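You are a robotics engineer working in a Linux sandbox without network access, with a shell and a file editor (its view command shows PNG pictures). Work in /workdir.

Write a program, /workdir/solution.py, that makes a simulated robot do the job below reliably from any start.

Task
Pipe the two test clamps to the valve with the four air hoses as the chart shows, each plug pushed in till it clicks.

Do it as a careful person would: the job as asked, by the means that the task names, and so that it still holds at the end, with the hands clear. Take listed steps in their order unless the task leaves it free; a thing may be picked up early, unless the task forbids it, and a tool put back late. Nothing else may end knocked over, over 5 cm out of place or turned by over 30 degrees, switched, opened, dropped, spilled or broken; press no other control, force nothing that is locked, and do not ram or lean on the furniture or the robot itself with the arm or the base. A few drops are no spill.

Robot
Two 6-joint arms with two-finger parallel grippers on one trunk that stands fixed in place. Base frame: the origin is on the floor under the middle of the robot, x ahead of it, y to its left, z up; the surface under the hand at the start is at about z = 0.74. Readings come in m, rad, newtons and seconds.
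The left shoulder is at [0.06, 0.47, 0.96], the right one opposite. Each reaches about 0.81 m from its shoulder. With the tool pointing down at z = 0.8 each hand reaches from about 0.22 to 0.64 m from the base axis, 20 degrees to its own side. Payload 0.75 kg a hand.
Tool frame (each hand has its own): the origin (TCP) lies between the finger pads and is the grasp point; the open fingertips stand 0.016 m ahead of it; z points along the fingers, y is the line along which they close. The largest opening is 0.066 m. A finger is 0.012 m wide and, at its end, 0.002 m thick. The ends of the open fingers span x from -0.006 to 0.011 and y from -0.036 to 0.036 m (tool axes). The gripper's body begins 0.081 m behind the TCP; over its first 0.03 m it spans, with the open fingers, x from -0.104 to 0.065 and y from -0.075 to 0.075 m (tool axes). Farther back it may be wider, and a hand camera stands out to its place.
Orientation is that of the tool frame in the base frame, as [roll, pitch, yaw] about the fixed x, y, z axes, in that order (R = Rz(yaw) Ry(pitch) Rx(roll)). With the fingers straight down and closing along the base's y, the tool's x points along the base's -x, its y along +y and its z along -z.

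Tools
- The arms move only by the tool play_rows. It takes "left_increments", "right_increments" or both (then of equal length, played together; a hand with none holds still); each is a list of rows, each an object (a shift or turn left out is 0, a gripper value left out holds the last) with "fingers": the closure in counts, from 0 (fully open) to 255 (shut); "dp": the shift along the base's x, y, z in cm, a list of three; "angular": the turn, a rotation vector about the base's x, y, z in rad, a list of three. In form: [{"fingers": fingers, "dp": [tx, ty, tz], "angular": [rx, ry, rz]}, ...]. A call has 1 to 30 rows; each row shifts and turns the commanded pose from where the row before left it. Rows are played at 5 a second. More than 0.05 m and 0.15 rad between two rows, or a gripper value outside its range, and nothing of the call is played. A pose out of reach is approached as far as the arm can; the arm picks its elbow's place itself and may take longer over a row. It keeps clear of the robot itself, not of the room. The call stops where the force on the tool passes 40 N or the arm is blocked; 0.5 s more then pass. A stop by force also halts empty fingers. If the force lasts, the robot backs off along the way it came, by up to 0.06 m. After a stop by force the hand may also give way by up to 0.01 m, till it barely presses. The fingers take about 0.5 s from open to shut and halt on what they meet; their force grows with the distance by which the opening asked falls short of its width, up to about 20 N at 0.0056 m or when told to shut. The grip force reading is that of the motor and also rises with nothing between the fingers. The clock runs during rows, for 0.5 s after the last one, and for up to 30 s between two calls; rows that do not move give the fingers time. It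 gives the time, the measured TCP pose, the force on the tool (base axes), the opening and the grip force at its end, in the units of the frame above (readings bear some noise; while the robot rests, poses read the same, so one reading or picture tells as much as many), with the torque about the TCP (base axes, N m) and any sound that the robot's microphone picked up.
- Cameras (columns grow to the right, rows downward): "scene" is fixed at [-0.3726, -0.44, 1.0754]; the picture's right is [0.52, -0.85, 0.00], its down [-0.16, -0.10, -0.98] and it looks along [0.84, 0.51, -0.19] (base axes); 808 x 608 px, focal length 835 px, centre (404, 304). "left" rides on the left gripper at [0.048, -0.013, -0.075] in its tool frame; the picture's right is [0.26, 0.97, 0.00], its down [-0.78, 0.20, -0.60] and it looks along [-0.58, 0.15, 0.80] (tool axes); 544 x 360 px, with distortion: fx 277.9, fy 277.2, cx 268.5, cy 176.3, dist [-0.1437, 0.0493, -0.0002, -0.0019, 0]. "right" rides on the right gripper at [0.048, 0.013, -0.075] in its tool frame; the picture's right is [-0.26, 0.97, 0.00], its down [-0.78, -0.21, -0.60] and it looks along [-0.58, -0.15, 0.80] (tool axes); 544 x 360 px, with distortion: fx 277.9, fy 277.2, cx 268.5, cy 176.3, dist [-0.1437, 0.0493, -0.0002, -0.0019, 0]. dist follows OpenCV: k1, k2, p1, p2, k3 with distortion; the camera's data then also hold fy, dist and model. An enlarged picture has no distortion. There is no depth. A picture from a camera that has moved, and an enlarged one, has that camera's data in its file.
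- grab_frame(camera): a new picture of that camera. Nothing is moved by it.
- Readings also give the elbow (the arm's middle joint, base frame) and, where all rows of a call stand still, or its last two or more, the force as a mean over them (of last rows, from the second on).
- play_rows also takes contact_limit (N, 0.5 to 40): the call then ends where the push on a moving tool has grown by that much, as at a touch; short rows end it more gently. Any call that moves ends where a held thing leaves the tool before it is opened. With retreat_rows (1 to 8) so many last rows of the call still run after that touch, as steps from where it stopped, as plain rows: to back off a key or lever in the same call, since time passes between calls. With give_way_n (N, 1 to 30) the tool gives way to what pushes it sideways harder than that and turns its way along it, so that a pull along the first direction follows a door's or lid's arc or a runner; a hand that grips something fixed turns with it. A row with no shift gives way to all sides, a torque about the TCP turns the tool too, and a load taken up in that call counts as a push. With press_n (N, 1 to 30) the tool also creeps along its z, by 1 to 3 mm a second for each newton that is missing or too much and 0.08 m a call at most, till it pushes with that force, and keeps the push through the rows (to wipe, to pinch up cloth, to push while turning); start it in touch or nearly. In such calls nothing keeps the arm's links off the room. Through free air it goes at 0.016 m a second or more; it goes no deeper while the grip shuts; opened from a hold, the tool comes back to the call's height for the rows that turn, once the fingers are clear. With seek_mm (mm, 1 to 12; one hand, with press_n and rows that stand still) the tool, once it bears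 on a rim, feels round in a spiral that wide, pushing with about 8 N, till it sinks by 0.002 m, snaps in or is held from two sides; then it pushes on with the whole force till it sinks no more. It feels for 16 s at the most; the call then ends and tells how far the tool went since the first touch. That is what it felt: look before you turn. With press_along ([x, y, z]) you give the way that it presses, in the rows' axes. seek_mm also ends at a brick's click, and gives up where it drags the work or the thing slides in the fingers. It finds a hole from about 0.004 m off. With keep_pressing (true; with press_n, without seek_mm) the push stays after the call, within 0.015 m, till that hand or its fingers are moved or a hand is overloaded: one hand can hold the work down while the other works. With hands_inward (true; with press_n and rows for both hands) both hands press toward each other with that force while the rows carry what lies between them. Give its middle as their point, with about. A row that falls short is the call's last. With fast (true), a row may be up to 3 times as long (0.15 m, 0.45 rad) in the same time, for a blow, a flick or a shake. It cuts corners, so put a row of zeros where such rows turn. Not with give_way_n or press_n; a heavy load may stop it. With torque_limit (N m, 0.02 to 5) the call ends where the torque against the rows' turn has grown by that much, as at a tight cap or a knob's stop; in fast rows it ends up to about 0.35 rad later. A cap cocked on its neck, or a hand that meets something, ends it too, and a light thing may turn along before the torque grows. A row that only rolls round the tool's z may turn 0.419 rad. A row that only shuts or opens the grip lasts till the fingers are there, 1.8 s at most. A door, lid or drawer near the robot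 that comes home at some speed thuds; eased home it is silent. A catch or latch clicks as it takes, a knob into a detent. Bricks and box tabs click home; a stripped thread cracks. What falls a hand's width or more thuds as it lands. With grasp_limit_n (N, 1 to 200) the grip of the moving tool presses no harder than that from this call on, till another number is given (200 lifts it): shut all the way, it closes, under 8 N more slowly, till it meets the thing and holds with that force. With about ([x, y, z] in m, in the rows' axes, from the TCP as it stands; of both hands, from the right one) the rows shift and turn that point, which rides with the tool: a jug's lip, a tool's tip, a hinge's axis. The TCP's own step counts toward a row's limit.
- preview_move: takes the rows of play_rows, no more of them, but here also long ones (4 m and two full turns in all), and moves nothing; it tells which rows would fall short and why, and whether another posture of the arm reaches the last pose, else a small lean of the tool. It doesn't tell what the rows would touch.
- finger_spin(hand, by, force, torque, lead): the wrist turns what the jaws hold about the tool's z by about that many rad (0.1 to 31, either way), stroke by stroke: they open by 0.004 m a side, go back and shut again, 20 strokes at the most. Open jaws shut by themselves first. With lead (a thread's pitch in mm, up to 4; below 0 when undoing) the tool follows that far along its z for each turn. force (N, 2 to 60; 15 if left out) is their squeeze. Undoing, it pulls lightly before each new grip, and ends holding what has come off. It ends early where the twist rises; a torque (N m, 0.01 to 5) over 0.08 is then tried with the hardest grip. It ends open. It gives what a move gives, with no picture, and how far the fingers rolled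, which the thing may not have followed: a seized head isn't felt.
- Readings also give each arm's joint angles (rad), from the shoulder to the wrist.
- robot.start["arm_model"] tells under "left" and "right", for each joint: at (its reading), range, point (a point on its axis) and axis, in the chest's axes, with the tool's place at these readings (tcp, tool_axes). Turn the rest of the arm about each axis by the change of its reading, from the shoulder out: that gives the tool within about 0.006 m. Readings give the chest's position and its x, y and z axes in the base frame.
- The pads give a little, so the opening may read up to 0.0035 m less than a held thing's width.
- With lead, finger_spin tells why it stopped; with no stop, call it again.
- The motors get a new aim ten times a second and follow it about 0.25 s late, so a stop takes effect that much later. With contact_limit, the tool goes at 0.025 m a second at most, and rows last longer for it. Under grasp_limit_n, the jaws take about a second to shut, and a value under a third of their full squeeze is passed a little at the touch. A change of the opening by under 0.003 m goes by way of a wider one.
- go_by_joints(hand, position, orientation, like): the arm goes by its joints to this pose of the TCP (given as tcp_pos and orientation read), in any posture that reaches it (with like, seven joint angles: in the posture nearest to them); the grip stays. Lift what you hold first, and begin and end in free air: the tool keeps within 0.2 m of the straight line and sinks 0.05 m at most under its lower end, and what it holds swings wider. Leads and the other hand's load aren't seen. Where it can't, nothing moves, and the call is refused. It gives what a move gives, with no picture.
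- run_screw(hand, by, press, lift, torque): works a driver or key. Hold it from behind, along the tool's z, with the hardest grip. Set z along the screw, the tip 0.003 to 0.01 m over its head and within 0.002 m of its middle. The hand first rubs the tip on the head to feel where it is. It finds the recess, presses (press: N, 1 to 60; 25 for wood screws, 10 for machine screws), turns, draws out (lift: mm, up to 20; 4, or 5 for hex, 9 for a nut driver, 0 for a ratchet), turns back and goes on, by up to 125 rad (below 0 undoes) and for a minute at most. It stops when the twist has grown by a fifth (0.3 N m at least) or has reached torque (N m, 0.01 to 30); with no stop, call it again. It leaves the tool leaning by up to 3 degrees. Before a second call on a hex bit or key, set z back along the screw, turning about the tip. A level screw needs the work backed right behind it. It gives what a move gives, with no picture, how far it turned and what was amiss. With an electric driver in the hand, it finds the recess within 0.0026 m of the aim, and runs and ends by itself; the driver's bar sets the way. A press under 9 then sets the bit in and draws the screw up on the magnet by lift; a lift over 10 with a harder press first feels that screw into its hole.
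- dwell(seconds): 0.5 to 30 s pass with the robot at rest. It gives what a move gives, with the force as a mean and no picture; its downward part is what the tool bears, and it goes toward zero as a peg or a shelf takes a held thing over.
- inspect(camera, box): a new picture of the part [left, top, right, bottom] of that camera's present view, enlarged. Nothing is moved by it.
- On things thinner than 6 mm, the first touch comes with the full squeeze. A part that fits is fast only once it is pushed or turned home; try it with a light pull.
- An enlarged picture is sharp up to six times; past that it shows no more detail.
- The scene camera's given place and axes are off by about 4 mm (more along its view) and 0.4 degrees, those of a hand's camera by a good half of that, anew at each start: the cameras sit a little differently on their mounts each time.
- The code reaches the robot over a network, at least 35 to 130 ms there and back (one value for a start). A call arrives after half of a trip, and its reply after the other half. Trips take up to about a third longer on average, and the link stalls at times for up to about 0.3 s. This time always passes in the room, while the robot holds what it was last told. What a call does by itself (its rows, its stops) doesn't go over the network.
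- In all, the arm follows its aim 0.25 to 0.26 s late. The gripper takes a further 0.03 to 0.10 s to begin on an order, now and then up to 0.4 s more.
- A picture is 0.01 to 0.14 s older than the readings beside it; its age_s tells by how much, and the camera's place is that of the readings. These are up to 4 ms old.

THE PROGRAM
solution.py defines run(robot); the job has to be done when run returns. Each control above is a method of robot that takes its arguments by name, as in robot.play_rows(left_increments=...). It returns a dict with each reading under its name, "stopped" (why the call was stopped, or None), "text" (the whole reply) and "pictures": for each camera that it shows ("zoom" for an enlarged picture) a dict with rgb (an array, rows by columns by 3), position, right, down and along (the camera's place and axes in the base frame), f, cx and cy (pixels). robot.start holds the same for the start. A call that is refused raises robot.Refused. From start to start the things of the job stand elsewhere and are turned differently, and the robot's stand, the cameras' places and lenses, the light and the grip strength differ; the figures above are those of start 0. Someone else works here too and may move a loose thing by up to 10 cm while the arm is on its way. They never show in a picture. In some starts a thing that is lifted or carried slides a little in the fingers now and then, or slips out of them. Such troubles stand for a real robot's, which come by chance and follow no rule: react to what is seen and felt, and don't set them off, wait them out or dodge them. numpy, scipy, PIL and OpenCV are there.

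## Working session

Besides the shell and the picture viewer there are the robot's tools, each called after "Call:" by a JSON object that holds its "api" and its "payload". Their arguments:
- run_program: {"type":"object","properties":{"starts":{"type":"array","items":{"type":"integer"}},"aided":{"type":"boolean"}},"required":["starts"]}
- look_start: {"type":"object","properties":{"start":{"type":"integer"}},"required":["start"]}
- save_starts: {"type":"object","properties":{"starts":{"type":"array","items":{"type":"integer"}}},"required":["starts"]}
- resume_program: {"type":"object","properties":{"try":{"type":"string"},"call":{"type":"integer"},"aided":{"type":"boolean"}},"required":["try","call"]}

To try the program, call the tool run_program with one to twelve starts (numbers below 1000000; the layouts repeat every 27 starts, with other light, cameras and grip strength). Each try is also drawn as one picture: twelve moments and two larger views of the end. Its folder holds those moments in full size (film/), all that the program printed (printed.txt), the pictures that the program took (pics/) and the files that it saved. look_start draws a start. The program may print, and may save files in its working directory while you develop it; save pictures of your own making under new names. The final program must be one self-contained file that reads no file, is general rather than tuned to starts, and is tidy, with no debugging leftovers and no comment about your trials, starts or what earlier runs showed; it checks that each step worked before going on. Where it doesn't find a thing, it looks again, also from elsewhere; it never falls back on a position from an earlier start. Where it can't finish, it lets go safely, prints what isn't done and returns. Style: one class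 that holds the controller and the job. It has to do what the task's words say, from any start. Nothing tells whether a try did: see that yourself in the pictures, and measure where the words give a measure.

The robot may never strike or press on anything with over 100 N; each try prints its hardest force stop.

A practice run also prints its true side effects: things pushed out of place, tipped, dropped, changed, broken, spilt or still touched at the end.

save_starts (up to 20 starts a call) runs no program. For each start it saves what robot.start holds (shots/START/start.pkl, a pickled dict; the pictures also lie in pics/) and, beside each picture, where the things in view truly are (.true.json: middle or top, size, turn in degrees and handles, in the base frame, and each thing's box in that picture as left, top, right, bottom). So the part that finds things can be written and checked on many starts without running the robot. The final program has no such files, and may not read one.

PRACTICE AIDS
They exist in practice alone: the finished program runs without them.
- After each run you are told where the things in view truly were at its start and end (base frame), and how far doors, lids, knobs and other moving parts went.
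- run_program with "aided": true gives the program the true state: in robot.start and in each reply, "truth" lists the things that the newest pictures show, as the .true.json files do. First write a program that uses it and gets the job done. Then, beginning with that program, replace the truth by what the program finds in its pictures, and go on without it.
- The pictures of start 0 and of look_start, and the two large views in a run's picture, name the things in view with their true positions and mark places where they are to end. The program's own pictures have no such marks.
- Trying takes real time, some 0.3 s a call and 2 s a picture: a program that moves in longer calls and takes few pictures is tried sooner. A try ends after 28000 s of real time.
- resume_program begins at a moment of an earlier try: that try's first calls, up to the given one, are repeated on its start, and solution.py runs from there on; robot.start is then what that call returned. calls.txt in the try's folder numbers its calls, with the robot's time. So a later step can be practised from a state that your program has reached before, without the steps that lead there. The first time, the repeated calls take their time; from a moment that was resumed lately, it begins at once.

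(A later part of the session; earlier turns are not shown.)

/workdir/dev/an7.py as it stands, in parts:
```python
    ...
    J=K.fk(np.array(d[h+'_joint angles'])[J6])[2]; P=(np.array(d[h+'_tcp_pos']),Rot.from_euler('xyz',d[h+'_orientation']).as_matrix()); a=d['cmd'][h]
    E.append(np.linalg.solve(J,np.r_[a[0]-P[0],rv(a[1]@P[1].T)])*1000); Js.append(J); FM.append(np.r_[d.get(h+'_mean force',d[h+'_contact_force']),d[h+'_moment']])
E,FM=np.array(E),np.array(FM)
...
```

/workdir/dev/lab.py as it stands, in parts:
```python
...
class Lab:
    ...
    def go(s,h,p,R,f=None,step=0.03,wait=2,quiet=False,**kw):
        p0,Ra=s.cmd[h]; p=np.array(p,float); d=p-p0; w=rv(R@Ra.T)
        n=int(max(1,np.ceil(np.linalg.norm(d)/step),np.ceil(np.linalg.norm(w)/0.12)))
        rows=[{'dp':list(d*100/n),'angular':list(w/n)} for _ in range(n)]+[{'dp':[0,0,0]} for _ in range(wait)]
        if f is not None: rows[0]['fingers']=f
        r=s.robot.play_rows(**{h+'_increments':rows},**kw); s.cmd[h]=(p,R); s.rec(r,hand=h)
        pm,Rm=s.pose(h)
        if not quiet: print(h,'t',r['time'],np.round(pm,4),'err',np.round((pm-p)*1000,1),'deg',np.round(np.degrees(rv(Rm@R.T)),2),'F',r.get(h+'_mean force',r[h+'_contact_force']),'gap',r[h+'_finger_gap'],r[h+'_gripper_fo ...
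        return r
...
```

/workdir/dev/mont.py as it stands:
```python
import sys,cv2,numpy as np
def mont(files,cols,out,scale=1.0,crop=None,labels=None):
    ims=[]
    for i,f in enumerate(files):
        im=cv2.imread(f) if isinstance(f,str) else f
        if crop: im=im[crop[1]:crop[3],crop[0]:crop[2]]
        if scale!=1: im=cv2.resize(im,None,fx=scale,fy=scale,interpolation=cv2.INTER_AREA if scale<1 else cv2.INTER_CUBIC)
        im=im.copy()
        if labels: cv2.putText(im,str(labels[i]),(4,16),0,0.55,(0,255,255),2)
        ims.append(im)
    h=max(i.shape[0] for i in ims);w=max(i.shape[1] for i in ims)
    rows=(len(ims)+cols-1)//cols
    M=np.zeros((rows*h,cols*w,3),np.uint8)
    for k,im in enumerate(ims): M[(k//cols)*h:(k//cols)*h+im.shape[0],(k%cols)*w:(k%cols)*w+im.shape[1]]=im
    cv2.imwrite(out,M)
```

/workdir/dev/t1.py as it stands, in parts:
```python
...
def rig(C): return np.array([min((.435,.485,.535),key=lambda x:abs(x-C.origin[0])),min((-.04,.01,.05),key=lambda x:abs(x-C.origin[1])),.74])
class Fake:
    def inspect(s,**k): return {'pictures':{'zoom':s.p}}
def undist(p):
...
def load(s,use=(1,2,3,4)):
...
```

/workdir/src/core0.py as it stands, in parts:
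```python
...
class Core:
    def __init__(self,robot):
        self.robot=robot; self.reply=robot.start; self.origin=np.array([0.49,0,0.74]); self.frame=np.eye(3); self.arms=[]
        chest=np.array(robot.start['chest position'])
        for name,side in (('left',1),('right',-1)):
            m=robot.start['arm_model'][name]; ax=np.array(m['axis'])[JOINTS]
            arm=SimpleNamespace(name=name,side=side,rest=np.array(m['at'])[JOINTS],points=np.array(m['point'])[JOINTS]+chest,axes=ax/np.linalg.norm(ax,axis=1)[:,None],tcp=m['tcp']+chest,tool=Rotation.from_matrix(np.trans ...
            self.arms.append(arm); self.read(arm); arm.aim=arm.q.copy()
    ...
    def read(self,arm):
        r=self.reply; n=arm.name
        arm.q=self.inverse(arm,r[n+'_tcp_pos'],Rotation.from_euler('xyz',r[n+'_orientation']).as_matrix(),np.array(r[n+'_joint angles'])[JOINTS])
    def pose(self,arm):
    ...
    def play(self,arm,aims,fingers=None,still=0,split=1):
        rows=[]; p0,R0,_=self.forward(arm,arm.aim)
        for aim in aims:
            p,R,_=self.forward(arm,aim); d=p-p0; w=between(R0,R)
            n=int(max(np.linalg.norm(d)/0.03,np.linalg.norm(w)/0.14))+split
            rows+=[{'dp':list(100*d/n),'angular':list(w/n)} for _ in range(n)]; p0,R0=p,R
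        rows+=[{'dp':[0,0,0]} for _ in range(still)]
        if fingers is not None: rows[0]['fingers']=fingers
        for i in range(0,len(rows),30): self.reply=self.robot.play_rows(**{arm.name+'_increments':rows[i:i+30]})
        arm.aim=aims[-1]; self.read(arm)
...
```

```bash
cd /workdir && cat > prog.py <<'E'
"""Pipes the two test clamps to the valve with the four air hoses.

Lengths are in metres. All places are in the rig's frame: its origin is on the bench under the
middle of the row of ports, x goes into the ports, y to the left and z up. A pose is
[x, y, z, heading, tilt, roll], the angles in degrees; a held plug points along the heading.
"""
from itertools import combinations, product
from types import SimpleNamespace

import cv2
import numpy as np
from scipy import ndimage
from scipy.optimize import least_squares, minimize
from scipy.spatial import cKDTree
from scipy.spatial.transform import Rotation

# The chart, in an order in which no fitted hose hangs across a port that is still open.
CHART = [("blue", "A1"), ("black", "B1"), ("red", "B2"), ("green", "A2"),
         ("black", "SILL OPEN"), ("blue", "SILL SHUT"), ("red", "BELT SHUT"), ("green", "BELT OPEN")]
COLOURS = ["blue", "black", "red", "green"]
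HUES = {"red": -3, "brass": -74, "green": -148, "blue": 146}

# The rig: its ports, and its blocks as (front, y, half width, height).
PORTS = {name: np.array([0, y, 0.040]) for name, y in [
    ("SILL SHUT", 0.255), ("SILL OPEN", 0.195), ("A1", 0.075), ("B1", 0.025),
    ("A2", -0.025), ("B2", -0.075), ("BELT SHUT", -0.195), ("BELT OPEN", -0.255)]}
ROW = np.array(list(PORTS.values()))
BLOCKS = [(0, 0, 0.1, 0.075), (0.005, 0.05, 0.015, 0.1), (0, 0.225, 0.055, 0.075),
          (0.035, 0.225, 0.035, 0.135), (0.015, 0.15, 0.15, 0.012)]
PORT_RADIUS, PORT_BORE = 0.008, 0.0043
BENCH_HEIGHT = 0.74
GRID = np.stack(np.meshgrid(np.arange(-0.28, 0.1, 0.001), np.arange(-0.62, 0.62, 0.001),
                            [0.005], indexing="ij"), -1)[:, :, 0].astype(np.float32)

# A plug, from the middle of its sleeve towards its tip: (material, [(length, radius), ...]).
PLUG = [("other", [(-0.04, 0.0033), (-0.0205, 0.0033)]),
        ("other", [(-0.0205, 0.0037), (-0.011, 0.0055)]),
        ("sleeve", [(-0.011, 0.0075), (0.011, 0.0075)]),
        ("brass", [(0.011, 0.007), (0.0175, 0.007)]),
        ("brass", [(0.0175, 0.0035), (0.028, 0.0035), (0.0305, 0.0025), (0.0315, 0.0005)])]
NOSE, SLEEVE_RADIUS, HOSE_RADIUS, HOSE_LENGTH = 0.0315, 0.0075, 0.0033, 0.465

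# The arm: the half width of each joint's friction band (rad) and its stiffness (N m/rad).
JOINTS = [0, 1, 3, 4, 5, 6]
PLAY = np.array([0.002, 0.019, 0.008, 0, 0, 0])
STIFFNESS = np.array([140, 320, 290, 76, 220, 200])
WRIST, REACH = 0.2, 0.575
FINGERS_DOWN = np.diag([-1.0, 1.0, -1.0])
FINGERTIP, FINGER_SLOPE, FULL_OPENING = 0.016, 0.35, 0.066
GRIPPER = np.array(
    [(x * (0.006 + FINGER_SLOPE * d), y * (0.014 + 0.5 * d), FINGERTIP - d)
     for d in np.arange(0.004, 0.07, 0.008) for x in (-1, 0, 1) for y in (-1, 1)]
    + [(x, y, -0.08) for x in np.linspace(-0.035, 0.035, 5) for y in np.linspace(-0.075, 0.075, 11)]
    + [(x, y, z) for x, z in ((0.065, -0.07), (-0.06, -0.1), (-0.104, -0.1)) for y in (-0.02, 0, 0.02)])
TILT = 20

# Poses of the left hand (mirrored for the right one) and the picture rows that are enlarged.
ROW_VIEW = np.array([-0.22, 0.10, 0.29, -15, 35, 0])
PORT_VIEWS = np.array([[-0.16, 0.26, 0.19, 0, 20, 0], [-0.15, 0.06, 0.15, 0, 20, 0],
                       [-0.16, 0.10, 0.19, 35, 15, 0], [-0.15, 0.30, 0.17, -50, 15, 0]])
WATCH = np.array([-0.09, 0.21, 0.50, 90, -35, 0])
ELSEWHERE = np.array([[0, 0, 0, 0, 0, 0], [0.04, 0.04, 0, 0, 0, 0], [-0.04, -0.03, 0, 0, 0, 0]])
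WHOLE, HALVES, HOVER, SLIT = (0, 360), [(0, 205), (155, 360)], (0, 180), (100, 250)
TRIES = 10


def turn(vector):
    return Rotation.from_rotvec(vector).as_matrix()


def turn_between(a, b):
    return Rotation.from_matrix(b @ a.T).as_rotvec()


def tool_axes(pose):
    heading, tilt, roll = np.asarray(pose, float)[..., 3:].T
    angles = np.stack([heading, roll, -tilt], -1)
    return Rotation.from_euler("ZXY", angles, degrees=True).as_matrix() @ FINGERS_DOWN


def shifted(pose, shift):
    return np.concatenate([pose[..., :3] + shift, pose[..., 3:]], -1)


def drawn_back(pose, distance):
    return shifted(pose, -distance * tool_axes(pose)[..., 2])


def wrap(angle, about=0):
    return (angle - about + 180) % 360 - 180 + about


def along(heading):
    return np.stack([np.cos(np.radians(heading)), np.sin(np.radians(heading))], -1)


def heading_of(vector):
    return np.degrees(np.arctan2(vector[..., 1], vector[..., 0]))


def length(vector):
    return np.linalg.norm(vector, axis=-1)


def sample(image, points):
    """The values of a top-view image at these places."""
    cells = np.rint((points[..., :2] - GRID[0, 0, :2]) * 1000).astype(int)
    cells = np.clip(cells, 0, np.array(image.shape) - 1)
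    return image[cells[..., 0], cells[..., 1]]


def blur(image, sigma):
    return cv2.GaussianBlur(image.astype(np.float32), (0, 0), sigma)


def shade(tint, name):
    """How clearly (0 to 1) each log-chroma value has the named hue."""
    tint = tint * np.exp(-1j * np.radians(HUES[name]))
    faint = 0.18 if name == "brass" else 0.08
    return np.clip((tint.real - abs(tint.imag) - faint) / 0.24, 0, 1).astype(np.float32)


def project(view, points):
    seen = (points - view.place) @ (view.axes @ view.lens.T)
    return seen[..., :2] / np.maximum(seen[..., 2:], 1e-3)


def rays(view, pixels):
    return np.insert(pixels, 2, 1, axis=-1) @ (view.axes @ np.linalg.inv(view.lens)).T


def unproject(view, pixels, height):
    ray = rays(view, pixels)
    return view.place + ray * (height - view.place[2]) / np.minimum(ray[..., 2:], -1e-3)


def past_fingers(view, ray, margin):
    """Which of these lines of sight pass over the fingertips or between the fingers."""
    x, y, z = np.moveaxis(ray @ view.tool, -1, 0)
    eye = view.arm.eye
    half_width = 0.006 + FINGER_SLOPE * (FINGERTIP - eye[2])
    tip = (FINGERTIP - eye[2]) / np.maximum(z, 1e-6)
    enter = (eye[0] - half_width) / np.maximum(-x - FINGER_SLOPE * z, 1e-6)
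    leave = np.minimum(tip, (eye[0] + half_width) / np.maximum(FINGER_SLOPE * z - x, 1e-6))
    widest = np.maximum(abs(eye[1] + enter * y), abs(eye[1] + leave * y))
    return (eye[0] + tip * x > 0.011 + margin) | (widest < view.gap / 2 - margin)


def plug_parts(centre, axis):
    """A plug as convex parts: (material, points)."""
    across = np.cross(axis, [0, 0, 1]) / np.hypot(axis[0], axis[1])
    rim = along(np.arange(0, 360, 15)) @ [across, np.cross(axis, across)]
    return [(material, np.concatenate([centre + s * axis + r * rim for s, r in rings]))
            for material, rings in PLUG]


def port_parts(centre):
    corners = np.insert(along(np.arange(30, 390, 30)), 0, 0, axis=1)
    return [("brass", centre + PORT_RADIUS * corners[::2]), ("other", centre + PORT_BORE * corners - [1e-4, 0, 0])]


def fit_outline(view, maps, weight, parts_of, start, spread, sizes):
    """The parameters at which the parts' outlines lie best on the edges of the material maps."""
    def misfit(steps, edges):
        drawing = np.zeros(weight.shape, np.uint8)
        parts = parts_of(start + steps * spread)
        for material, points in sorted(parts, key=lambda part: -length(part[1].mean(0) - view.place)):
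            outline = cv2.convexHull(np.rint(project(view, points) * 16).astype(np.int32))
            cv2.fillConvexPoly(drawing, outline, ("other", *maps).index(material), shift=4)
        return 0.15 * steps @ steps - sum(edge[drawing == index].sum() for index, edge in enumerate(edges, 1))

    scale = view.lens[0, 0] / length(parts_of(start)[0][1].mean(0) - view.place)
    steps = np.zeros(len(start))
    for size in sizes:
        sigma = size * scale
        near, far = (blur(weight, s) + 1e-3 for s in (sigma / 2, sigma * 1.5))
        edges = [(blur(m * weight, sigma / 2) / near - blur(m * weight, sigma * 1.5) / far) * weight
                 / (sigma * scale * 0.0004) for m in maps.values()]
        simplex = steps + np.vstack([np.zeros(len(start)), np.eye(len(start))]) * size / sizes[0]
        steps = minimize(misfit, steps, (edges,), "Nelder-Mead",
                         options={"initial_simplex": simplex, "xatol": 0.03, "fatol": 0.03}).x
    return start + steps * spread


class Piping:
    def __init__(self, robot):
        self.robot = robot
        self.reply = robot.start
        self.origin, self.frame = np.array([0.49, 0, BENCH_HEIGHT]), np.eye(3)
        self.arms = [self.make_arm("left", 1), self.make_arm("right", -1)]
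        self.sightings = []
        self.fitted = []
        self.bad_spots = []
        self.heights = np.zeros(GRID.shape[:2], np.float32)
        for front, y, half_width, height in BLOCKS:
            self.add_obstacle(front, y, half_width, height)
            self.add_obstacle(front, -y, half_width, height)

    def add_obstacle(self, front, y, half_width, height):
        margin = 0.004
        area = (GRID[..., 0] > front - margin) & (abs(GRID[..., 1] - y) < half_width + margin)
        self.heights[area] = np.maximum(self.heights[area], height + margin)

    # ---- The arms ----

    def make_arm(self, name, side):
        model, camera = self.reply["arm_model"][name], self.reply["pictures"][name]
        chest = np.array(self.reply["chest position"])
        axes = np.array(model["axis"])[JOINTS]
        tcp, tool = self.reading(name)
        arm = SimpleNamespace(
            name=name, side=side, mirror=np.array([1, side, 1, side, 1, side]),
            rest=np.array(model["at"])[JOINTS], points=np.array(model["point"])[JOINTS] + chest,
            axes=axes / length(axes)[:, None], tcp=model["tcp"] + chest,
            tool=Rotation.from_matrix(np.transpose(model["tool_axes"])).as_matrix(),
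            eye=(camera["position"] - tcp) @ tool,
            eye_axes=tool.T @ np.c_[camera["right"], camera["down"], camera["along"]],
            offset=np.zeros(6), sag=np.zeros(6), grey=0.02 - 0.03j, taken_from=None)
        self.read(arm)
        arm.aim = arm.q
        return arm

    def reading(self, name):
        turned = Rotation.from_euler("xyz", self.reply[name + "_orientation"])
        return np.array(self.reply[name + "_tcp_pos"]), turned.as_matrix()

    def read(self, arm):
        coarse = np.array(self.reply[arm.name + "_joint angles"])[JOINTS]
        arm.q = self.inverse(arm, *self.reading(arm.name), coarse)
        arm.gap = self.reply[arm.name + "_finger_gap"]
        arm.force = np.array(self.reply[arm.name + "_contact_force"]) @ self.frame

    @staticmethod
    def forward(arm, q):
        """The tool's place, axes and Jacobian in the base frame."""
        R, shift, axes, points = np.eye(3), np.zeros(3), [], []
        for axis, point, step in zip(arm.axes, arm.points, turn(arm.axes * (q - arm.rest)[:, None])):
            axes.append(R @ axis)
            points.append(R @ point + shift)
            shift = shift + R @ (point - step @ point)
            R = R @ step
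        tcp = R @ arm.tcp + shift
        return tcp, R @ arm.tool, np.hstack([np.cross(axes, tcp - np.array(points)), axes]).T

    def inverse(self, arm, tcp, tool, q):
        for _ in range(30):
            p, R, J = self.forward(arm, q)
            error = np.r_[tcp - p, turn_between(R, tool)]
            if abs(error).max() < 1e-6:
                break
            step = np.linalg.solve(J.T @ J + 1e-6 * np.eye(6), J.T @ error)
            q = q + step * min(1, 0.4 / abs(step).max())
        return q

    def hand(self, arm, q):
        """The tool's true place and axes at these joint readings."""
        p, R, _ = self.forward(arm, q + arm.offset)
        return (p - self.origin) @ self.frame, self.frame.T @ R

    def joints(self, arm, pose, q):
        """The joint readings, near q, at which the tool truly has this pose."""
        place, axes = self.origin + self.frame @ pose[:3], self.frame @ tool_axes(pose)
        return self.inverse(arm, place, axes, q + arm.offset) - arm.offset

    def pose(self, arm):
        p, R = self.hand(arm, arm.q)
        heading, roll, tilt = Rotation.from_matrix(R @ FINGERS_DOWN).as_euler("ZXY", degrees=True)
        return self.unwound(arm, np.r_[p, heading, -tilt, roll])

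    def to_wrist(self, arm, poses):
        return drawn_back(poses, WRIST)[..., :3] - (arm.points[1] - self.origin) @ self.frame

    def unwound(self, arm, pose):
        """The pose with its heading counted so that the wrist stays within its range."""
        return np.r_[pose[:3], wrap(pose[3], heading_of(self.to_wrist(arm, pose))), pose[4:]]

    def overreach(self, arm, poses):
        """How far the poses lie beyond the arm's reach; a degree of twist counts as 1 mm."""
        wrist = self.to_wrist(arm, poses)
        twist = abs(wrap(poses[..., 3] - heading_of(wrist)))
        return np.max([length(wrist) - REACH, 0.19 - length(wrist), (twist - 150) / 1000], axis=0)

    def collides(self, poses):
        points = poses[..., None, :3] + GRIPPER @ np.swapaxes(tool_axes(poses), -1, -2)
        heights = sample(self.heights, points)
        return ((heights > 0) & (points[..., 2] < heights)).any(-1)

    def send(self, arm, rows):
        self.reply = self.robot.play_rows(**{arm.name + "_increments": rows})
        for each in self.arms:
            self.read(each)
        if self.reply["stopped"]:
            arm.aim = arm.q + arm.sag
            raise RuntimeError(f"the {arm.name} arm was stopped: {self.reply['stopped']}")

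    def aim(self, arm, aims):
        """Leads the commanded pose through these joint angles."""
        rows, last = [], self.forward(arm, arm.aim)
        for aim in aims:
            now = self.forward(arm, aim)
            shift, twist = now[0] - last[0], turn_between(last[1], now[1])
            count = int(max(length(shift) / 0.04, length(twist) / 0.14)) + 1
            rows += [{"dp": list(100 * shift / count), "angular": list(twist / count)}] * count
            last = now
        arm.aim = aims[-1]
        for first in range(0, len(rows), 30):
            self.send(arm, rows[first:first + 30])

    def move(self, arm, *goals, pace=0.025):
        """Goes through the poses; each joint is led by its friction band and its sag."""
        path = [self.pose(arm)]
        for goal in goals:
            way = self.unwound(arm, goal) - path[-1]
            count = int(max(length(way[:3]) / pace, abs(way[3:]).max() / 7)) + 1
            path += list(np.linspace(path[-1], path[-1] + way, count + 1)[1:])
        q = before = arm.q
        lead, aims = (arm.aim - arm.q - arm.sag) * (PLAY > 0), []
        for pose in path[1:]:
            step = self.joints(arm, pose, q) - q
            q = q + step
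            lead = lead + (PLAY * np.sign(step) - lead) * np.minimum(abs(step) / 0.001, 1)
            aims.append(q + arm.sag + lead)
        self.aim(arm, aims)
        lag = arm.aim - arm.q
        sag = np.where(abs(arm.q - before) > 0.002, lag - lead, np.clip(arm.sag, lag - PLAY, lag + PLAY))
        arm.sag = arm.sag + (sag - arm.sag) * np.where(PLAY > 0, 1, 0.5)

    def set_fingers(self, arm, opening):
        self.send(arm, [{"fingers": int(round(255 * (1 - opening / FULL_OPENING)))}])

    # ---- Finding the rig ----

    def picture(self, arm, rows):
        half = (rows[1] - rows[0]) * 272 // 360
        box = [272 - half, rows[0], 272 + half, rows[1]]
        data = self.robot.inspect(camera=arm.name, box=box)["pictures"]["zoom"]
        tool = np.c_[data["right"], data["down"], data["along"]] @ arm.eye_axes.T
        tool = Rotation.from_matrix(tool).as_matrix()
        red, green, blue = np.moveaxis(np.log(blur(data["rgb"], 0.6) + 10), -1, 0)
        return self.locate(SimpleNamespace(
            arm=arm, gap=arm.gap, q=self.inverse(arm, data["position"] - tool @ arm.eye, tool, arm.q),
            light=(red + green + blue) / 3, tint=red - green + 1j * (blue - green) - arm.grey,
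            lens=np.array([[data["f"], 0, data["cx"]], [0, data["f"], data["cy"]], [0, 0, 1]])))

    def locate(self, view):
        view.tcp, view.tool = self.hand(view.arm, view.q)
        view.place, view.axes = view.tcp + view.tool @ view.arm.eye, view.tool @ view.arm.eye_axes
        return view

    @staticmethod
    def brass_spots(view):
        """The pixels at the middle of all brass things of about a port's size."""
        brass = ndimage.binary_fill_holes(shade(view.tint, "brass") > 0.3)
        _, _, stats, pixels = cv2.connectedComponentsWithStats(brass.astype(np.uint8))
        distance = length(unproject(view, pixels, ROW[0, 2]) - view.place)
        size = np.sqrt(stats[:, cv2.CC_STAT_AREA]) * distance / view.lens[0, 0]
        return pixels[(size > 0.004) & (size < 0.022) & (distance < 0.8)]

    def match_row(self, view):
        """Picks out the row of ports by its spacing."""
        pixels = self.brass_spots(view)
        spots, row = unproject(view, pixels, ROW[0, 2]) @ [1, 1j, 0], ROW @ [1, 1j, 0]
        best, match = 5.2, None
        for first, second, (a, b) in product(spots, spots, combinations(row, 2)):
            scale = (second - first) / (b - a)
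            if abs(scale - 1) < 0.4:
                misses = abs(first + scale * (row[:, None] - a) - spots) / 0.012
                score = np.maximum(1 - misses.min(1) ** 2, 0).sum()
                if score > best:
                    hit = misses.min(1) < 1
                    best, match = score, (view, ROW[hit], pixels[misses.argmin(1)[hit]])
        return match

    def match_near(self, view):
        """Pairs each port with the brass spot where it is expected."""
        pixels = self.brass_spots(view)
        misses = length(unproject(view, pixels, ROW[0, 2]) - ROW[:, None])
        hit = (misses < 0.02).sum(1) == 1
        return (view, ROW[hit], pixels[misses[hit].argmin(1)]) if hit.any() else None

    def calibrate(self):
        """Fits the rig's place and the offsets of the joint readings to all sightings of ports."""
        def misfit(x):
            self.origin, self.frame = x[:3].copy(), turn([0, 0, x[3]])
            for arm, offset in zip(self.arms, x[4:].reshape(2, 6)):
                arm.offset = offset.copy()
            misses = [(project(self.locate(view), places) - pixels).ravel() / view.lens[0, 0] / 0.008
                      for view, places, pixels in self.sightings]
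            return np.concatenate(misses + [x[4:] / 0.03, [(x[2] - BENCH_HEIGHT) / 0.002]])

        yaw = np.radians(heading_of(self.frame[:, 0]))
        start = np.r_[self.origin, yaw, self.arms[0].offset, self.arms[1].offset]
        misfit(least_squares(misfit, start, loss="soft_l1", f_scale=2, x_scale=0.02).x)

    def balance_white(self, arm):
        """Takes the camera's colour cast from the grey metal under the ports."""
        tints = []
        for view, places, _ in self.sightings:
            if view.arm is arm:
                spots = places[:, None] + [[0, y, -0.018] for y in (-0.01, 0, 0.01)]
                columns, rows = project(view, spots).reshape(-1, 2).T
                tints += list(ndimage.map_coordinates(view.tint, [rows, columns], order=0, mode="nearest"))
        arm.grey += np.median(np.real(tints)) + 1j * np.median(np.imag(tints))

    def find_rig(self):
        for arm in self.arms:
            self.set_fingers(arm, FULL_OPENING)
            for tilt in (0, -8, 8, -16, 16):
                self.move(arm, (ROW_VIEW + [0, 0, 0, 0, tilt, 0]) * arm.mirror)
                match = self.match_row(self.picture(arm, WHOLE))
                if match:
                    break
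            else:
                raise RuntimeError(f"the {arm.name} camera does not find the ports")
            self.sightings.append(match)
            self.calibrate()
            for pose in PORT_VIEWS:
                self.move(arm, pose * arm.mirror)
                match = self.match_near(self.picture(arm, WHOLE))
                if match:
                    self.sightings.append(match)
                    self.calibrate()
            self.balance_white(arm)
            self.move(arm, WATCH * arm.mirror, pace=0.035)

    # ---- Finding the hoses ----

    def top_view(self, view):
        """What of the bench the picture shows, and where each material lies on it."""
        pixels = project(view, GRID).astype(np.float32)

        def flat(image):
            return cv2.remap(image.astype(np.float32), pixels, None, cv2.INTER_LINEAR)

        seen = flat(np.ones(view.light.shape)) > 0.99
        ray = GRID[seen] - view.place
        clear = past_fingers(view, ray, 0.003)
        for height in (0.005, 0.025, 0.045, 0.075, 0.1, 0.135):
            if height < view.place[2]:
                clear &= sample(self.heights, view.place + ray * (view.place[2] - height) / -ray[:, 2:]) < height
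        seen[seen] = clear
        shades = {name: flat(shade(view.tint, name)) * seen for name in HUES}
        light = flat(view.light)
        bench = cv2.morphologyEx(light * seen, cv2.MORPH_CLOSE, cv2.getStructuringElement(cv2.MORPH_ELLIPSE, (31, 31)))
        dark = np.clip((bench - light - 0.4) / 0.4, 0, 1) * (bench > np.median(light[seen]) - 0.7)
        neutral = np.clip((0.16 - flat(abs(blur(view.tint.real, 1) + 1j * blur(view.tint.imag, 1)))) / 0.06, 0, 1)
        shades["black"] = dark * neutral * seen
        return seen, shades

    @staticmethod
    def solid(shade_map):
        """The mask of a material, with its highlights filled in and its specks left out."""
        mask = cv2.morphologyEx((shade_map > 0.35).astype(np.uint8), cv2.MORPH_CLOSE, np.ones((3, 3)))
        _, labels, stats, _ = cv2.connectedComponentsWithStats(mask)
        return (stats[:, cv2.CC_STAT_AREA] > 60)[labels] & (mask > 0)

    def find_plugs(self, shades, colour):
        """Sleeves of this colour with brass at one end."""
        sleeves = blur(self.solid(shades[colour]), 4.5)
        peaks = (sleeves > 0.62) & (sleeves == cv2.dilate(sleeves, np.ones((21, 21))))
        headings = np.arange(-180, 180, 4)
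        axes = np.stack([along(headings), along(headings + 90)], 1)
        nudges = np.array(list(product(range(-6, 7, 2), repeat=2))) / 1000
        plugs = []
        for peak in GRID[peaks][:, :2]:
            def share(image, lengths, widths):
                points = np.array(list(product(lengths, widths))) / 1000 @ axes
                return sample(image, peak + nudges[:, None, None] + points).mean(-1)

            sleeve = share(shades[colour], (-9, -5, 0, 5, 9), (-5, -2, 2, 5))
            brass = share(shades["brass"], (13, 16, 19, 22, 25, 28), (-2, 0, 2))
            flanks = share(shades[colour], (-18, -8, 0, 8), (-10, 10))
            score = sleeve + brass - flanks / 2
            best = np.unravel_index(score.argmax(), score.shape)
            if sleeve[best] > 0.55 and brass[best] > 0.25:
                plugs.append(SimpleNamespace(colour=colour, place=np.r_[peak + nudges[best[0]], SLEEVE_RADIUS],
                                             heading=headings[best[1]], radius=SLEEVE_RADIUS, score=score[best]))
        return sorted(plugs, key=lambda plug: -plug.score)

    def scene(self, views, colour):
        """The loose plugs and straight bits of one hose, and the clutter around them."""
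        known = np.zeros(GRID.shape[:2], bool)
        own, others, plugs = known.copy(), known.copy(), []
        for view in views:
            seen, shades = self.top_view(view)
            for plug in self.find_plugs(shades, colour):
                if all(length(plug.place - other.place) > 0.02 for other in plugs):
                    plugs.append(plug)
            own |= self.solid(shades[colour]) & ~known
            for name in shades.keys() - {colour}:
                others |= self.solid(shades[name]) & ~known
            known |= seen
        bits, points = [], GRID[own][:, :2]
        tree = cKDTree(points)
        for seed in points[np.unique(np.rint(points / 0.012), axis=0, return_index=True)[1]]:
            centre = points[tree.query_ball_point(seed, 0.012)].mean(0)
            near = points[tree.query_ball_point(centre, 0.012)]
            if len(near) > 60 and all(length(centre - plug.place[:2]) > 0.032 for plug in plugs):
                spread, directions = np.linalg.eigh(np.cov(near.T))
                if spread[0] < 0.003 ** 2 and spread[1] > 0.0055 ** 2:
                    bits.append(SimpleNamespace(place=np.r_[near.mean(0), HOSE_RADIUS],
                                                heading=heading_of(directions[:, 1]), radius=HOSE_RADIUS))
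        return SimpleNamespace(colour=colour, plugs=plugs, bits=bits, things=own | others, others=others)

    def overview(self, arm, colour, attempt):
        """Looks down on this arm's half of the bench, and on the other half if a plug is missing."""
        views, loose = [], 2 - len(self.ports_fitted(colour))
        for each in sorted(self.arms, key=lambda each: each is not arm):
            watch = (WATCH + ELSEWHERE[attempt // 2 % len(ELSEWHERE)]) * each.mirror
            if length(self.pose(each)[:3] - watch[:3]) > 0.02:
                self.move(each, watch, pace=0.035)
            views += [self.picture(each, rows) for rows in HALVES]
            scene = self.scene(views, colour)
            if len(scene.plugs) >= loose:
                break
        scene.plugs = sorted(scene.plugs, key=lambda plug: -plug.score)[:loose]
        return scene

    def ports_fitted(self, colour):
        return [PORTS[port] for fitted, port in self.fitted if fitted == colour]

    def loose_end(self, arm, scene):
        """The end of the hose that is to go in next: of two, the one farther from the arm."""
        ends = list(scene.plugs)
        known = self.ports_fitted(scene.colour) + [plug.place for plug in ends]
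        if len(known) < 2 and scene.bits:
            start = known[0] if known else np.array([0, arm.side, 0])
            ends.append(max(scene.bits, key=lambda bit: length(bit.place - start)))
        if not ends:
            raise RuntimeError(f"the {scene.colour} hose is not in view")
        return min(ends, key=lambda end: arm.side * end.place[1])

    @staticmethod
    def material_maps(view, colour):
        if colour == "black":
            sleeve = np.clip((np.percentile(view.light, 90) - view.light - 0.4) / 1.0, 0, 1)
            sleeve = sleeve * np.clip((0.25 - abs(view.tint)) / 0.15, 0, 1)
        else:
            sleeve = shade(view.tint, colour)
        return {"sleeve": sleeve, "brass": shade(view.tint, "brass")}

    def measure_lying(self, view, plug):
        """Refines the place and heading of a plug from close by."""
        sight = plug.place - view.place
        directions = np.array([[1, 0, 0], [0, 1, 0], sight / length(sight)])

        def parts(x):
            return plug_parts(plug.place + x[:3] @ directions, np.r_[along(x[3]), 0])

        x = fit_outline(view, self.material_maps(view, plug.colour), np.ones(view.light.shape), parts,
                        np.array([0, 0, 0, plug.heading]), np.array([0.003, 0.003, 0.004, 5]), (0.002, 0.0007))
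        plug.place, plug.heading = plug.place + x[:3] @ directions, x[3]

    # ---- Picking up and towing ----

    def grips(self, arm, scene, spots, to_insert):
        """All ways for this arm to take hold at these spots, the best first."""
        if to_insert:
            ways = np.array(list(product([0], [TILT], [0, -8, 8, -15, 15])))
        else:
            ways = np.array(list(product([0, 180], [0, TILT], [0, -10, 10, -20, 20])))
        grips = []
        for spot in spots:
            forward, sideways = along(spot.heading), along(spot.heading + 90)
            beyond = np.arange(0.003, 0.0135, 0.001)
            offsets = np.multiply.outer([1, -1], spot.radius + beyond)[..., None, None] * sideways
            taken = sample(scene.things, spot.place[:2] + offsets + np.linspace(-0.008, 0.008, 9)[:, None] * forward)
            room = np.where(taken.mean(-1) > 0.2, beyond, beyond[-1]).min(-1)
            fingers = spot.radius + np.clip(room / 2 - 0.001, 0.0015, 0.005)
            crowding = np.clip((0.009 - room) / 0.006, 0, 1).sum() * 3
            shunned = 2 * sum(length(spot.place[:2] - bad[:2]) < 0.025 for bad in self.bad_spots)

            poses = np.c_[np.zeros((len(ways), 3)), ways + [spot.heading, 0, 0]]
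            axes = tool_axes(poses)
            height = spot.place[2] - spot.radius + (abs(axes[:, 2]) @ [0.006, fingers.mean(), FINGERTIP])
            depth = (spot.place[2] - height - 0.002 * axes[:, 2, 0]) / axes[:, 2, 2]
            poses[:, :3] = spot.place - 0.002 * axes[:, :, 0] - depth[:, None] * axes[:, :, 2]
            poses[:, :2] += sideways * (fingers[0] - fingers[1]) / 2
            possible = (self.overreach(arm, poses) < 0) & ~self.collides(poses) & ~self.collides(drawn_back(poses, 0.05))
            costs = crowding + shunned + (ways[:, 2] / 15) ** 2 + (spot.radius == HOSE_RADIUS) * (1 + ways[:, 1] / 40)
            grips += [SimpleNamespace(arm=arm, spot=spot, pose=pose, opening=fingers.sum(), cost=cost, to_insert=to_insert)
                      for pose, cost in zip(poses[possible], costs[possible])]
        return sorted(grips, key=lambda grip: grip.cost)

    def look_closely(self, grip, colour):
        """The grip as it has to be, seen from just above it."""
        view = self.picture(grip.arm, HOVER)
        scene = self.scene([view], colour)
        spots = scene.plugs if grip.spot.radius == SLEEVE_RADIUS else scene.bits
        spots = [spot for spot in spots if length(spot.place - grip.spot.place) < 0.04]
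        if grip.spot.radius == SLEEVE_RADIUS:
            for plug in spots:
                self.measure_lying(view, plug)
        grips = [other for other in self.grips(grip.arm, scene, spots, grip.to_insert)
                 if abs(wrap(other.pose[3] - grip.pose[3])) < 60]
        if not grips:
            raise RuntimeError(f"no hold on the {colour} hose where it was seen")
        return min(grips, key=lambda other: other.cost + length(other.spot.place - grip.spot.place) / 0.01
                   + length(other.pose[4:] - grip.pose[4:]) / 8)

    def take(self, grip, colour):
        """Comes down over the spot till the fingertips touch the bench, and shuts the fingers."""
        arm = grip.arm
        self.bad_spots.append(grip.spot.place)
        self.move(arm, drawn_back(grip.pose, 0.13), pace=0.035)
        self.set_fingers(arm, 0.027)
        for _ in range(3):
            self.move(arm, drawn_back(grip.pose, 0.05))
            planned, grip = grip, self.look_closely(grip, colour)
            if length(grip.pose[:3] - planned.pose[:3]) < 0.014 and abs(wrap(grip.pose[3:] - planned.pose[3:])).max() < 12:
                break
        self.set_fingers(arm, grip.opening)
        for distance in (0.036, 0.027, 0.019, 0.012, 0.006, 0.001, -0.003, -0.006, -0.009):
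            self.move(arm, drawn_back(grip.pose, distance))
            if distance < 0 and self.pose(arm)[2] > grip.pose[2] + distance + 0.0035:
                break
        self.set_fingers(arm, 0)
        arm.taken_from = self.pose(arm)
        self.check_hold(arm, grip.spot.radius)
        self.move(arm, drawn_back(arm.taken_from, 0.04))
        self.check_hold(arm, grip.spot.radius)
        self.bad_spots.pop()
        return grip

    @staticmethod
    def check_hold(arm, radius):
        if not -0.0035 < arm.gap - 2 * radius < 0.001:
            raise RuntimeError(f"the {arm.name} fingers do not hold what they should")

    @staticmethod
    def over_bench(pose):
        """The nearest pose in which a hand can turn freely in front of the rig."""
        return np.r_[min(pose[0], -0.09), pose[1], max(pose[2], 0.065), pose[3:]]

    def let_go(self, arm):
        self.set_fingers(arm, max(arm.gap, 0.004) + 0.01)
        arm.taken_from = None
        self.move(arm, drawn_back(self.pose(arm), 0.03))
        self.move(arm, drawn_back(self.pose(arm), 0.1))
        self.set_fingers(arm, FULL_OPENING)

    def plan_tow(self, arm, scene, end):
        """The grip and goal that leave the end of the hose best placed for the arm that fits it."""
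        goals = np.array(list(product(np.arange(-0.21, -0.08, 0.02), np.arange(-0.15, 0.57, 0.02) * arm.side)))
        clearance = cv2.distanceTransform((~scene.others).astype(np.uint8), cv2.DIST_L2, 5) / 1000
        anchors = self.ports_fitted(scene.colour)
        spots = [spot for spot in scene.plugs + scene.bits if length(spot.place - end.place) > 0.035]
        best = (np.inf, None, None)
        for each in self.arms:
            for grip in self.grips(each, scene, spots, False):
                to_end = (end.place - grip.spot.place)[:2]
                trail = length(to_end)
                beyond = length(end.place[:2] - goals) - trail
                heading = heading_of(end.place[:2] - goals)
                landing = goals + trail * along(heading)
                picks = np.c_[landing, np.full(len(goals), 0.016), heading, np.tile([TILT, 0], (len(goals), 1))]
                flip = 180 * (along(grip.pose[3]) @ to_end < 0)
                drops = np.c_[goals, np.full(len(goals), grip.pose[2] + 0.004), heading + flip,
                              np.tile([grip.pose[4], 0], (len(goals), 1))]
                rest = max(HOSE_LENGTH - trail - 0.06, 0) if not anchors else 0
                cost = (grip.cost + (each is not arm) + 3 * length(goals - grip.spot.place[:2])
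                        + 100 * np.maximum(self.overreach(arm, picks) + 0.04, 0)
                        + 100 * np.maximum(landing[:, 0] + 0.08, 0) + 100 * np.maximum(-0.22 - landing[:, 0], 0)
                        + 100 * np.maximum(0.035 - sample(clearance, landing), 0)
                        + 50 * np.maximum(0.04 - sample(clearance, goals), 0)
                        + 8 * min(rest, trail))
                possible = (beyond > 0.04) & (self.overreach(each, drops) < 0)
                for anchor in anchors:
                    possible &= length(goals - anchor[:2]) < max(HOSE_LENGTH - trail - 0.08, length(grip.spot.place - anchor))
                choice = np.where(possible, cost, np.inf).argmin()
                if possible[choice] and cost[choice] < best[0]:
                    best = (cost[choice], grip, drops[choice])
        if best[1] is None:
            raise RuntimeError(f"the {scene.colour} hose offers no hold")
        return best[1:]

    def tow(self, arm, scene, end):
        """Drags the hose so that its end trails to a free place within the arm's reach."""
        grip, goal = self.plan_tow(arm, scene, end)
        arm = self.take(grip, scene.colour).arm
        back = np.r_[0.06 * along(heading_of(end.place - goal[:3])), 0]
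        self.move(arm, self.over_bench(self.pose(arm)), self.over_bench(shifted(goal, back)), goal)
        self.let_go(arm)

    # ---- Plugging in ----

    def measure_held(self, arm, colour, hold, port):
        """Where the plug is in the fingers ([x, y, z, tilt, skew]) and where the port is."""
        view = self.picture(arm, SLIT)
        maps = self.material_maps(view, colour)
        pixels = np.stack(np.meshgrid(*map(np.arange, view.light.shape[::-1])), -1)
        weight = np.ones(view.light.shape)

        def parts(x):
            axis = view.tool @ [-np.cos(np.radians(x[3])), np.radians(x[4]), np.sin(np.radians(x[3]))]
            return plug_parts(view.tcp + view.tool @ x[:3], axis) + port_parts(x[5:])

        spread = np.array([0.003, 0.001, 0.002, 3, 1, 0.003, 0.003, 0.003])
        x = fit_outline(view, maps, weight, parts, np.r_[hold, port], spread, (0.002, 0.001, 0.0005))
        return x[:5], x[5:]

    @staticmethod
    def in_line(hold, port, roll, distance):
        """The pose that has the plug on the port's axis with its tip this far before the port."""
        pose = np.array([0, 0, 0, 0, hold[3], roll], float)
        axis = [-np.cos(np.radians(hold[3])), np.radians(hold[4]), np.sin(np.radians(hold[3]))]
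        pose[:3] = port - [distance, 0, 0] - tool_axes(pose) @ (hold[:3] + NOSE * np.array(axis))
        return pose

    def line_up(self, arm, colour, hold, port, roll):
        for distance in (0.022, 0.017, 0.012, 0.008, 0.005, 0.003):
            self.move(arm, self.in_line(hold, port, roll, distance))
            if distance in (0.022, 0.012, 0.005):
                hold, port = self.measure_held(arm, colour, hold, port)
        return hold, port

    def push(self, arm, mouth):
        """Pushes along the port's axis, without sagging, till the plug clicks."""
        free, short, step = arm.force[0], 0, 0.002
        for _ in range(40):
            before = self.pose(arm)
            J = self.forward(arm, arm.q)[2]
            inwards = self.frame[:, 0]
            effort = inwards @ J[:3] / STIFFNESS
            shift = self.frame @ np.r_[step - short, mouth[1:3] - before[1:3]]
            self.aim(arm, [arm.aim + np.linalg.solve(J, np.r_[shift, 0, 0, 0]) + short * effort / (inwards @ J[:3] @ effort)])
            if "snap" in self.reply["text"]:
                return True
            depth = self.pose(arm)[0] - mouth[0]
            short = np.clip(step - (self.pose(arm)[0] - before[0]), 0, step)
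            if free - arm.force[0] > (10 if depth < 0.003 else 26) or depth > 0.017:
                break
        return False

    def pull(self, arm, force):
        """Leaves the hand pulling with this force; gives how far it came back."""
        before = self.pose(arm)[0]
        effort = self.frame[:, 0] @ self.forward(arm, arm.q)[2][:3] / STIFFNESS
        self.aim(arm, list(np.linspace(arm.aim, arm.q + arm.sag - force * effort, 4)[1:]))
        return before - self.pose(arm)[0]

    def plug_in(self, arm, colour, name):
        hold, port = np.array([0.002, 0, 0.009, TILT, 0]), PORTS[name]
        rolls = -arm.side * np.arange(0, 31, 5)
        roll = next((r for r in rolls if self.overreach(arm, self.in_line(hold, port, r, -0.03)) < 0), rolls[-1])
        self.move(arm, self.over_bench(self.pose(arm)), self.over_bench(self.in_line(hold, port, roll, 0.06)),
                  self.in_line(hold, port, roll, 0.04))
        for _ in range(3):
            self.move(arm, self.in_line(hold, port, roll, 0.03))
            self.check_hold(arm, SLEEVE_RADIUS)
            hold, port = self.line_up(arm, colour, hold, port, roll)
            clicked = self.push(arm, self.in_line(hold, port, roll, 0))
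            self.pull(arm, 0)
            if clicked and self.pull(arm, 10) < 0.004:
                self.pull(arm, 0)
                self.fitted.append((colour, name))
                self.add_obstacle(-0.04, port[1], SLEEVE_RADIUS, port[2] + SLEEVE_RADIUS)
                self.let_go(arm)
                return
        raise RuntimeError(f"the {colour} plug does not click into {name}")

    # ---- The job ----

    def recover(self):
        """Lays back what a hand still holds and lifts both hands clear."""
        for arm in self.arms:
            if arm.taken_from is not None and arm.gap > 0.002 and self.pose(arm)[2] > 0.03:
                above = drawn_back(arm.taken_from, 0.04)
                self.move(arm, shifted(self.pose(arm), [-0.03, 0, 0]), self.over_bench(self.pose(arm)),
                          self.over_bench(above), above, drawn_back(arm.taken_from, 0.003))
            if self.pose(arm)[2] < 0.1:
                self.let_go(arm)
            self.set_fingers(arm, FULL_OPENING)

    def fetch(self, arm, colour):
        """Tows a hose over to the side of the arm that is to fit it."""
        scene = self.overview(arm, colour, 0)
        end = self.loose_end(arm, scene)
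        if end not in scene.plugs or not self.grips(arm, scene, [end], True):
            self.tow(arm, scene, end)

    def connect(self, arm, colour, port, attempt):
        scene = self.overview(arm, colour, attempt)
        end = self.loose_end(arm, scene)
        grips = self.grips(arm, scene, [end], True) if any(end is plug for plug in scene.plugs) else []
        if grips and grips[0].cost < 2.5 + attempt / 2:
            self.take(grips[0], colour)
            self.plug_in(arm, colour, port)
        else:
            self.tow(arm, scene, end)

    def attempt(self, step, *arguments):
        try:
            step(*arguments)
        except RuntimeError as setback:
            print(f"Setback: {setback}.")
            self.recover()

    def arm_for(self, colour):
        return self.arms[int(sum(PORTS[port][1] for each, port in CHART if each == colour) < 0)]

    def work(self):
        self.find_rig()
        for colour in COLOURS:
            self.attempt(self.fetch, self.arm_for(colour), colour)
        for colour, port in CHART:
            self.bad_spots = []
            for attempt in range(TRIES):
                if (colour, port) not in self.fitted:
                    self.attempt(self.connect, self.arm_for(colour), colour, port, attempt)
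        for arm in self.arms:
            self.move(arm, WATCH * arm.mirror, pace=0.035)


def run(robot):
    Piping(robot).work()
E
cat > dev/t2.py <<'E'
import sys,time; sys.path[:0]=['/workdir','/workdir/dev']
from prog import *
import pickle
from mont import mont
np.set_printoptions(precision=1,suppress=True,linewidth=200)
class Fake:
    def inspect(s,**k): return {'pictures':{'zoom':s.p}}
def undist(p):
    if 'dist' not in p: return p
    p=dict(p); K=np.array([[p['f'],0,p['cx']],[0,p['fy'],p['cy']],[0,0,1]]); K2=K.copy(); K2[0,0]=K2[1,1]=p['f']*0.9
    p['rgb']=cv2.undistort(p['rgb'],K,p['dist'],None,K2); p['f']=K2[0,0]; return p
BG={'blue':(255,80,0),'black':(0,0,0),'green':(0,170,0),'red':(0,0,255),'brass':(0,200,255)}
def draw(C,views):
    im=np.full(GRID.shape,150,np.uint8); known=np.zeros(GRID.shape[:2],bool)
    for v in views:
        seen,sh=C.top_view(v); f=seen&~known; im[f]=255
        for n in sh: im[f&C.solid(sh[n])]=BG[n]
        known|=seen
    return im
def px(p): return (int((p[1]+.62)*1000),int((p[0]+.28)*1000))
if __name__=='__main__':
  ims=[]
  for s in (0,5,10,16,20,21):
    L=pickle.load(open(f'runs/011_start{s}/log.pkl','rb')); rb=Fake(); rb.start=L['start']; C=Piping(rb)
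    def view(d):
        arm=C.arms[d['hand']=='right']; arm.q=d['q']; rb.p=undist(list(d['reply']['pictures'].values())[0]); return C.picture(arm,WHOLE)
    D=[d for d in L['log'] if 'k' in d]
    for d in D:
        if d['k']<5:
            m=(C.match_near if d['k'] else C.match_row)(view(d))
            if m: C.sightings.append(m); C.calibrate()
    for a in C.arms: C.balance_white(a)
    V=[view(d) for d in D if d['call']=='inspect']; im=draw(C,V); t=time.time(); o=[]
    for c in COLOURS:
        S=C.scene(V,c); o.append((c,[round(float(p.score),2) for p in S.plugs],len(S.bits)))
        for p in S.plugs: cv2.line(im,px(p.place),px(p.place[:2]+.05*along(p.heading)),(255,0,255),2)
        for p in S.bits: cv2.circle(im,px(p.place),1,(0,255,255),-1)
    print(s,np.round([a.grey for a in C.arms],2).tolist(),o,round(time.time()-t,1))
    ims.append(im[::-1,::-1])
  mont(ims,2,'tmp/p1.png',0.72,None,(0,5,10,16,20,21))
E
python3 dev/t2.py
```

```text
0 [(0.009999999776482582-0.05000000074505806j), (-0.03999999910593033-0.029999999329447746j)] [('blue', [1.55, 1.56], 54), ('black', [1.59], 54), ('red', [1.73, 1.7], 56), ('green', [1.63, 1.72], 50)] 2.6
5 [-0.019999999552965164j, -0.029999999329447746j] [('blue', [1.57, 1.5], 62), ('black', [1.3, 1.59], 61), ('red', [1.64, 1.59], 61), ('green', [1.51, 1.73], 60)] 3.5
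10 [(0.05999999865889549-0.11999999731779099j), (0.07000000029802322-0.15000000596046448j)] [('blue', [1.32], 46), ('black', [], 50), ('red', [1.32, 1.68], 58), ('green', [1.42, 1.3], 57)] 2.7
16 [(0.05999999865889549-0.10999999940395355j), (0.05999999865889549-0.09000000357627869j)] [('blue', [1.29], 44), ('black', [1.14, 1.43], 32), ('red', [0.92, 1.31], 51), ('green', [1.39, 1.55], 52)] 2.8
20 [(0.029999999329447746-0.07000000029802322j), (0.03999999910593033-0.07999999821186066j)] [('blue', [1.14, 1.5], 54), ('black', [1.4, 1.7], 45), ('red', [1.28, 1.66], 53), ('green', [1.47, 1.36], 56)] 2.4
21 [(0.15000000596046448-0.18000000715255737j), (0.07000000029802322-0.15000000596046448j)] [('blue', [1.26, 1.53], 46), ('black', [1.46], 77), ('red', [1.48, 1.69], 52), ('green', [1.41, 1.47], 56)] 3.2
```

View /workdir/tmp/p1.png

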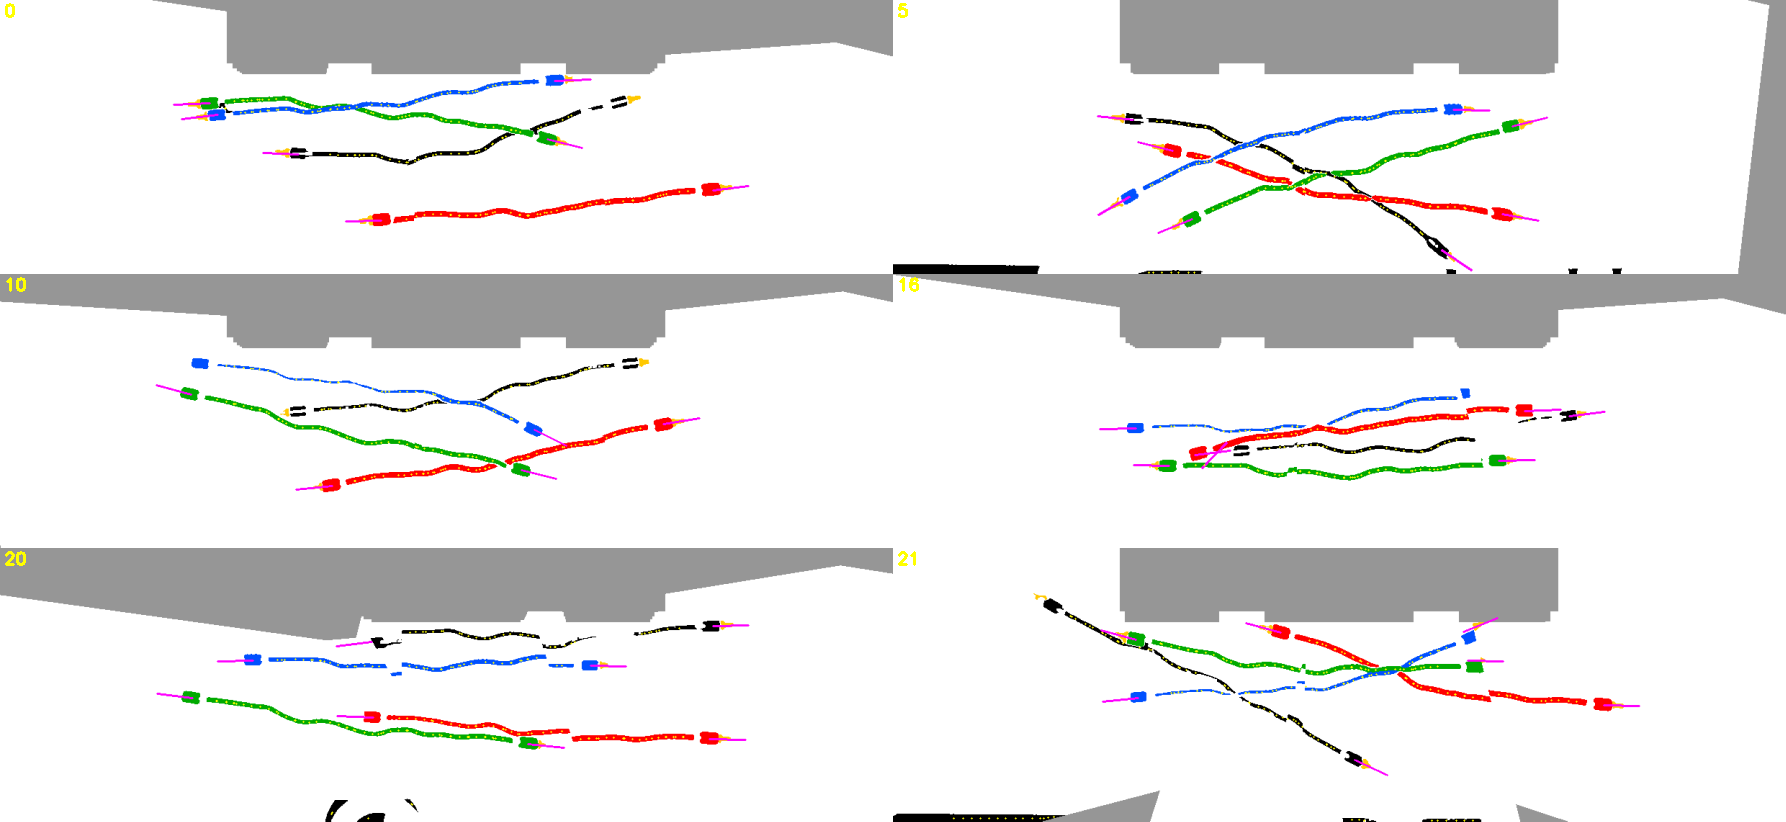

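```bash
cd /workdir && cat > dev/t3.py <<'E'
import sys; sys.path[:0]=['/workdir','/workdir/dev']
from t2 import *
import t1
def load(s):
    L=pickle.load(open(f'runs/011_start{s}/log.pkl','rb')); rb=Fake(); rb.start=L['start']; C=Piping(rb)
    def view(d):
        arm=C.arms[d['hand']=='right']; arm.q=d['q']; rb.p=undist(list(d['reply']['pictures'].values())[0]); v=C.picture(arm,WHOLE); v.rgb=rb.p['rgb']; return v
    D=[d for d in L['log'] if 'k' in d]
    for d in D:
        if d['k']<5:
            m=(C.match_near if d['k'] else C.match_row)(view(d))
            if m: C.sightings.append(m); C.calibrate()
    for a in C.arms: C.balance_white(a)
    tr={tuple(t['centre']):t for d in D for t in d['reply']['truth'] if 'plug' in t['name']}
    T=[(t['name'].split()[0],np.array(t['centre'])-t1.rig(C),t['yaw']+90) for t in tr.values()]
    return C,[view(d) for d in D if d['call']=='inspect'],T
if __name__=='__main__':
  ims=[];lab=[]
  for s in (0,10,16,20,21):
    C,V,T=load(s)
    for col,p,h in sorted(T,key=lambda t:t[0]):
        if col in('black','blue'):
            v=V[(0 if p[1]>0 else 2)+(abs(p[1])>0.2)]; u=project(v,p); im=cv2.getRectSubPix(v.rgb,(60,80),tuple(u.astype(float)))
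            ims.append(cv2.resize(im[...,::-1],None,fx=3,fy=3,interpolation=cv2.INTER_NEAREST)); lab.append(s)
  mont(ims,10,'tmp/p1.png',1,None,lab)
E
python3 dev/t3.py
```

```text
(no output)
```

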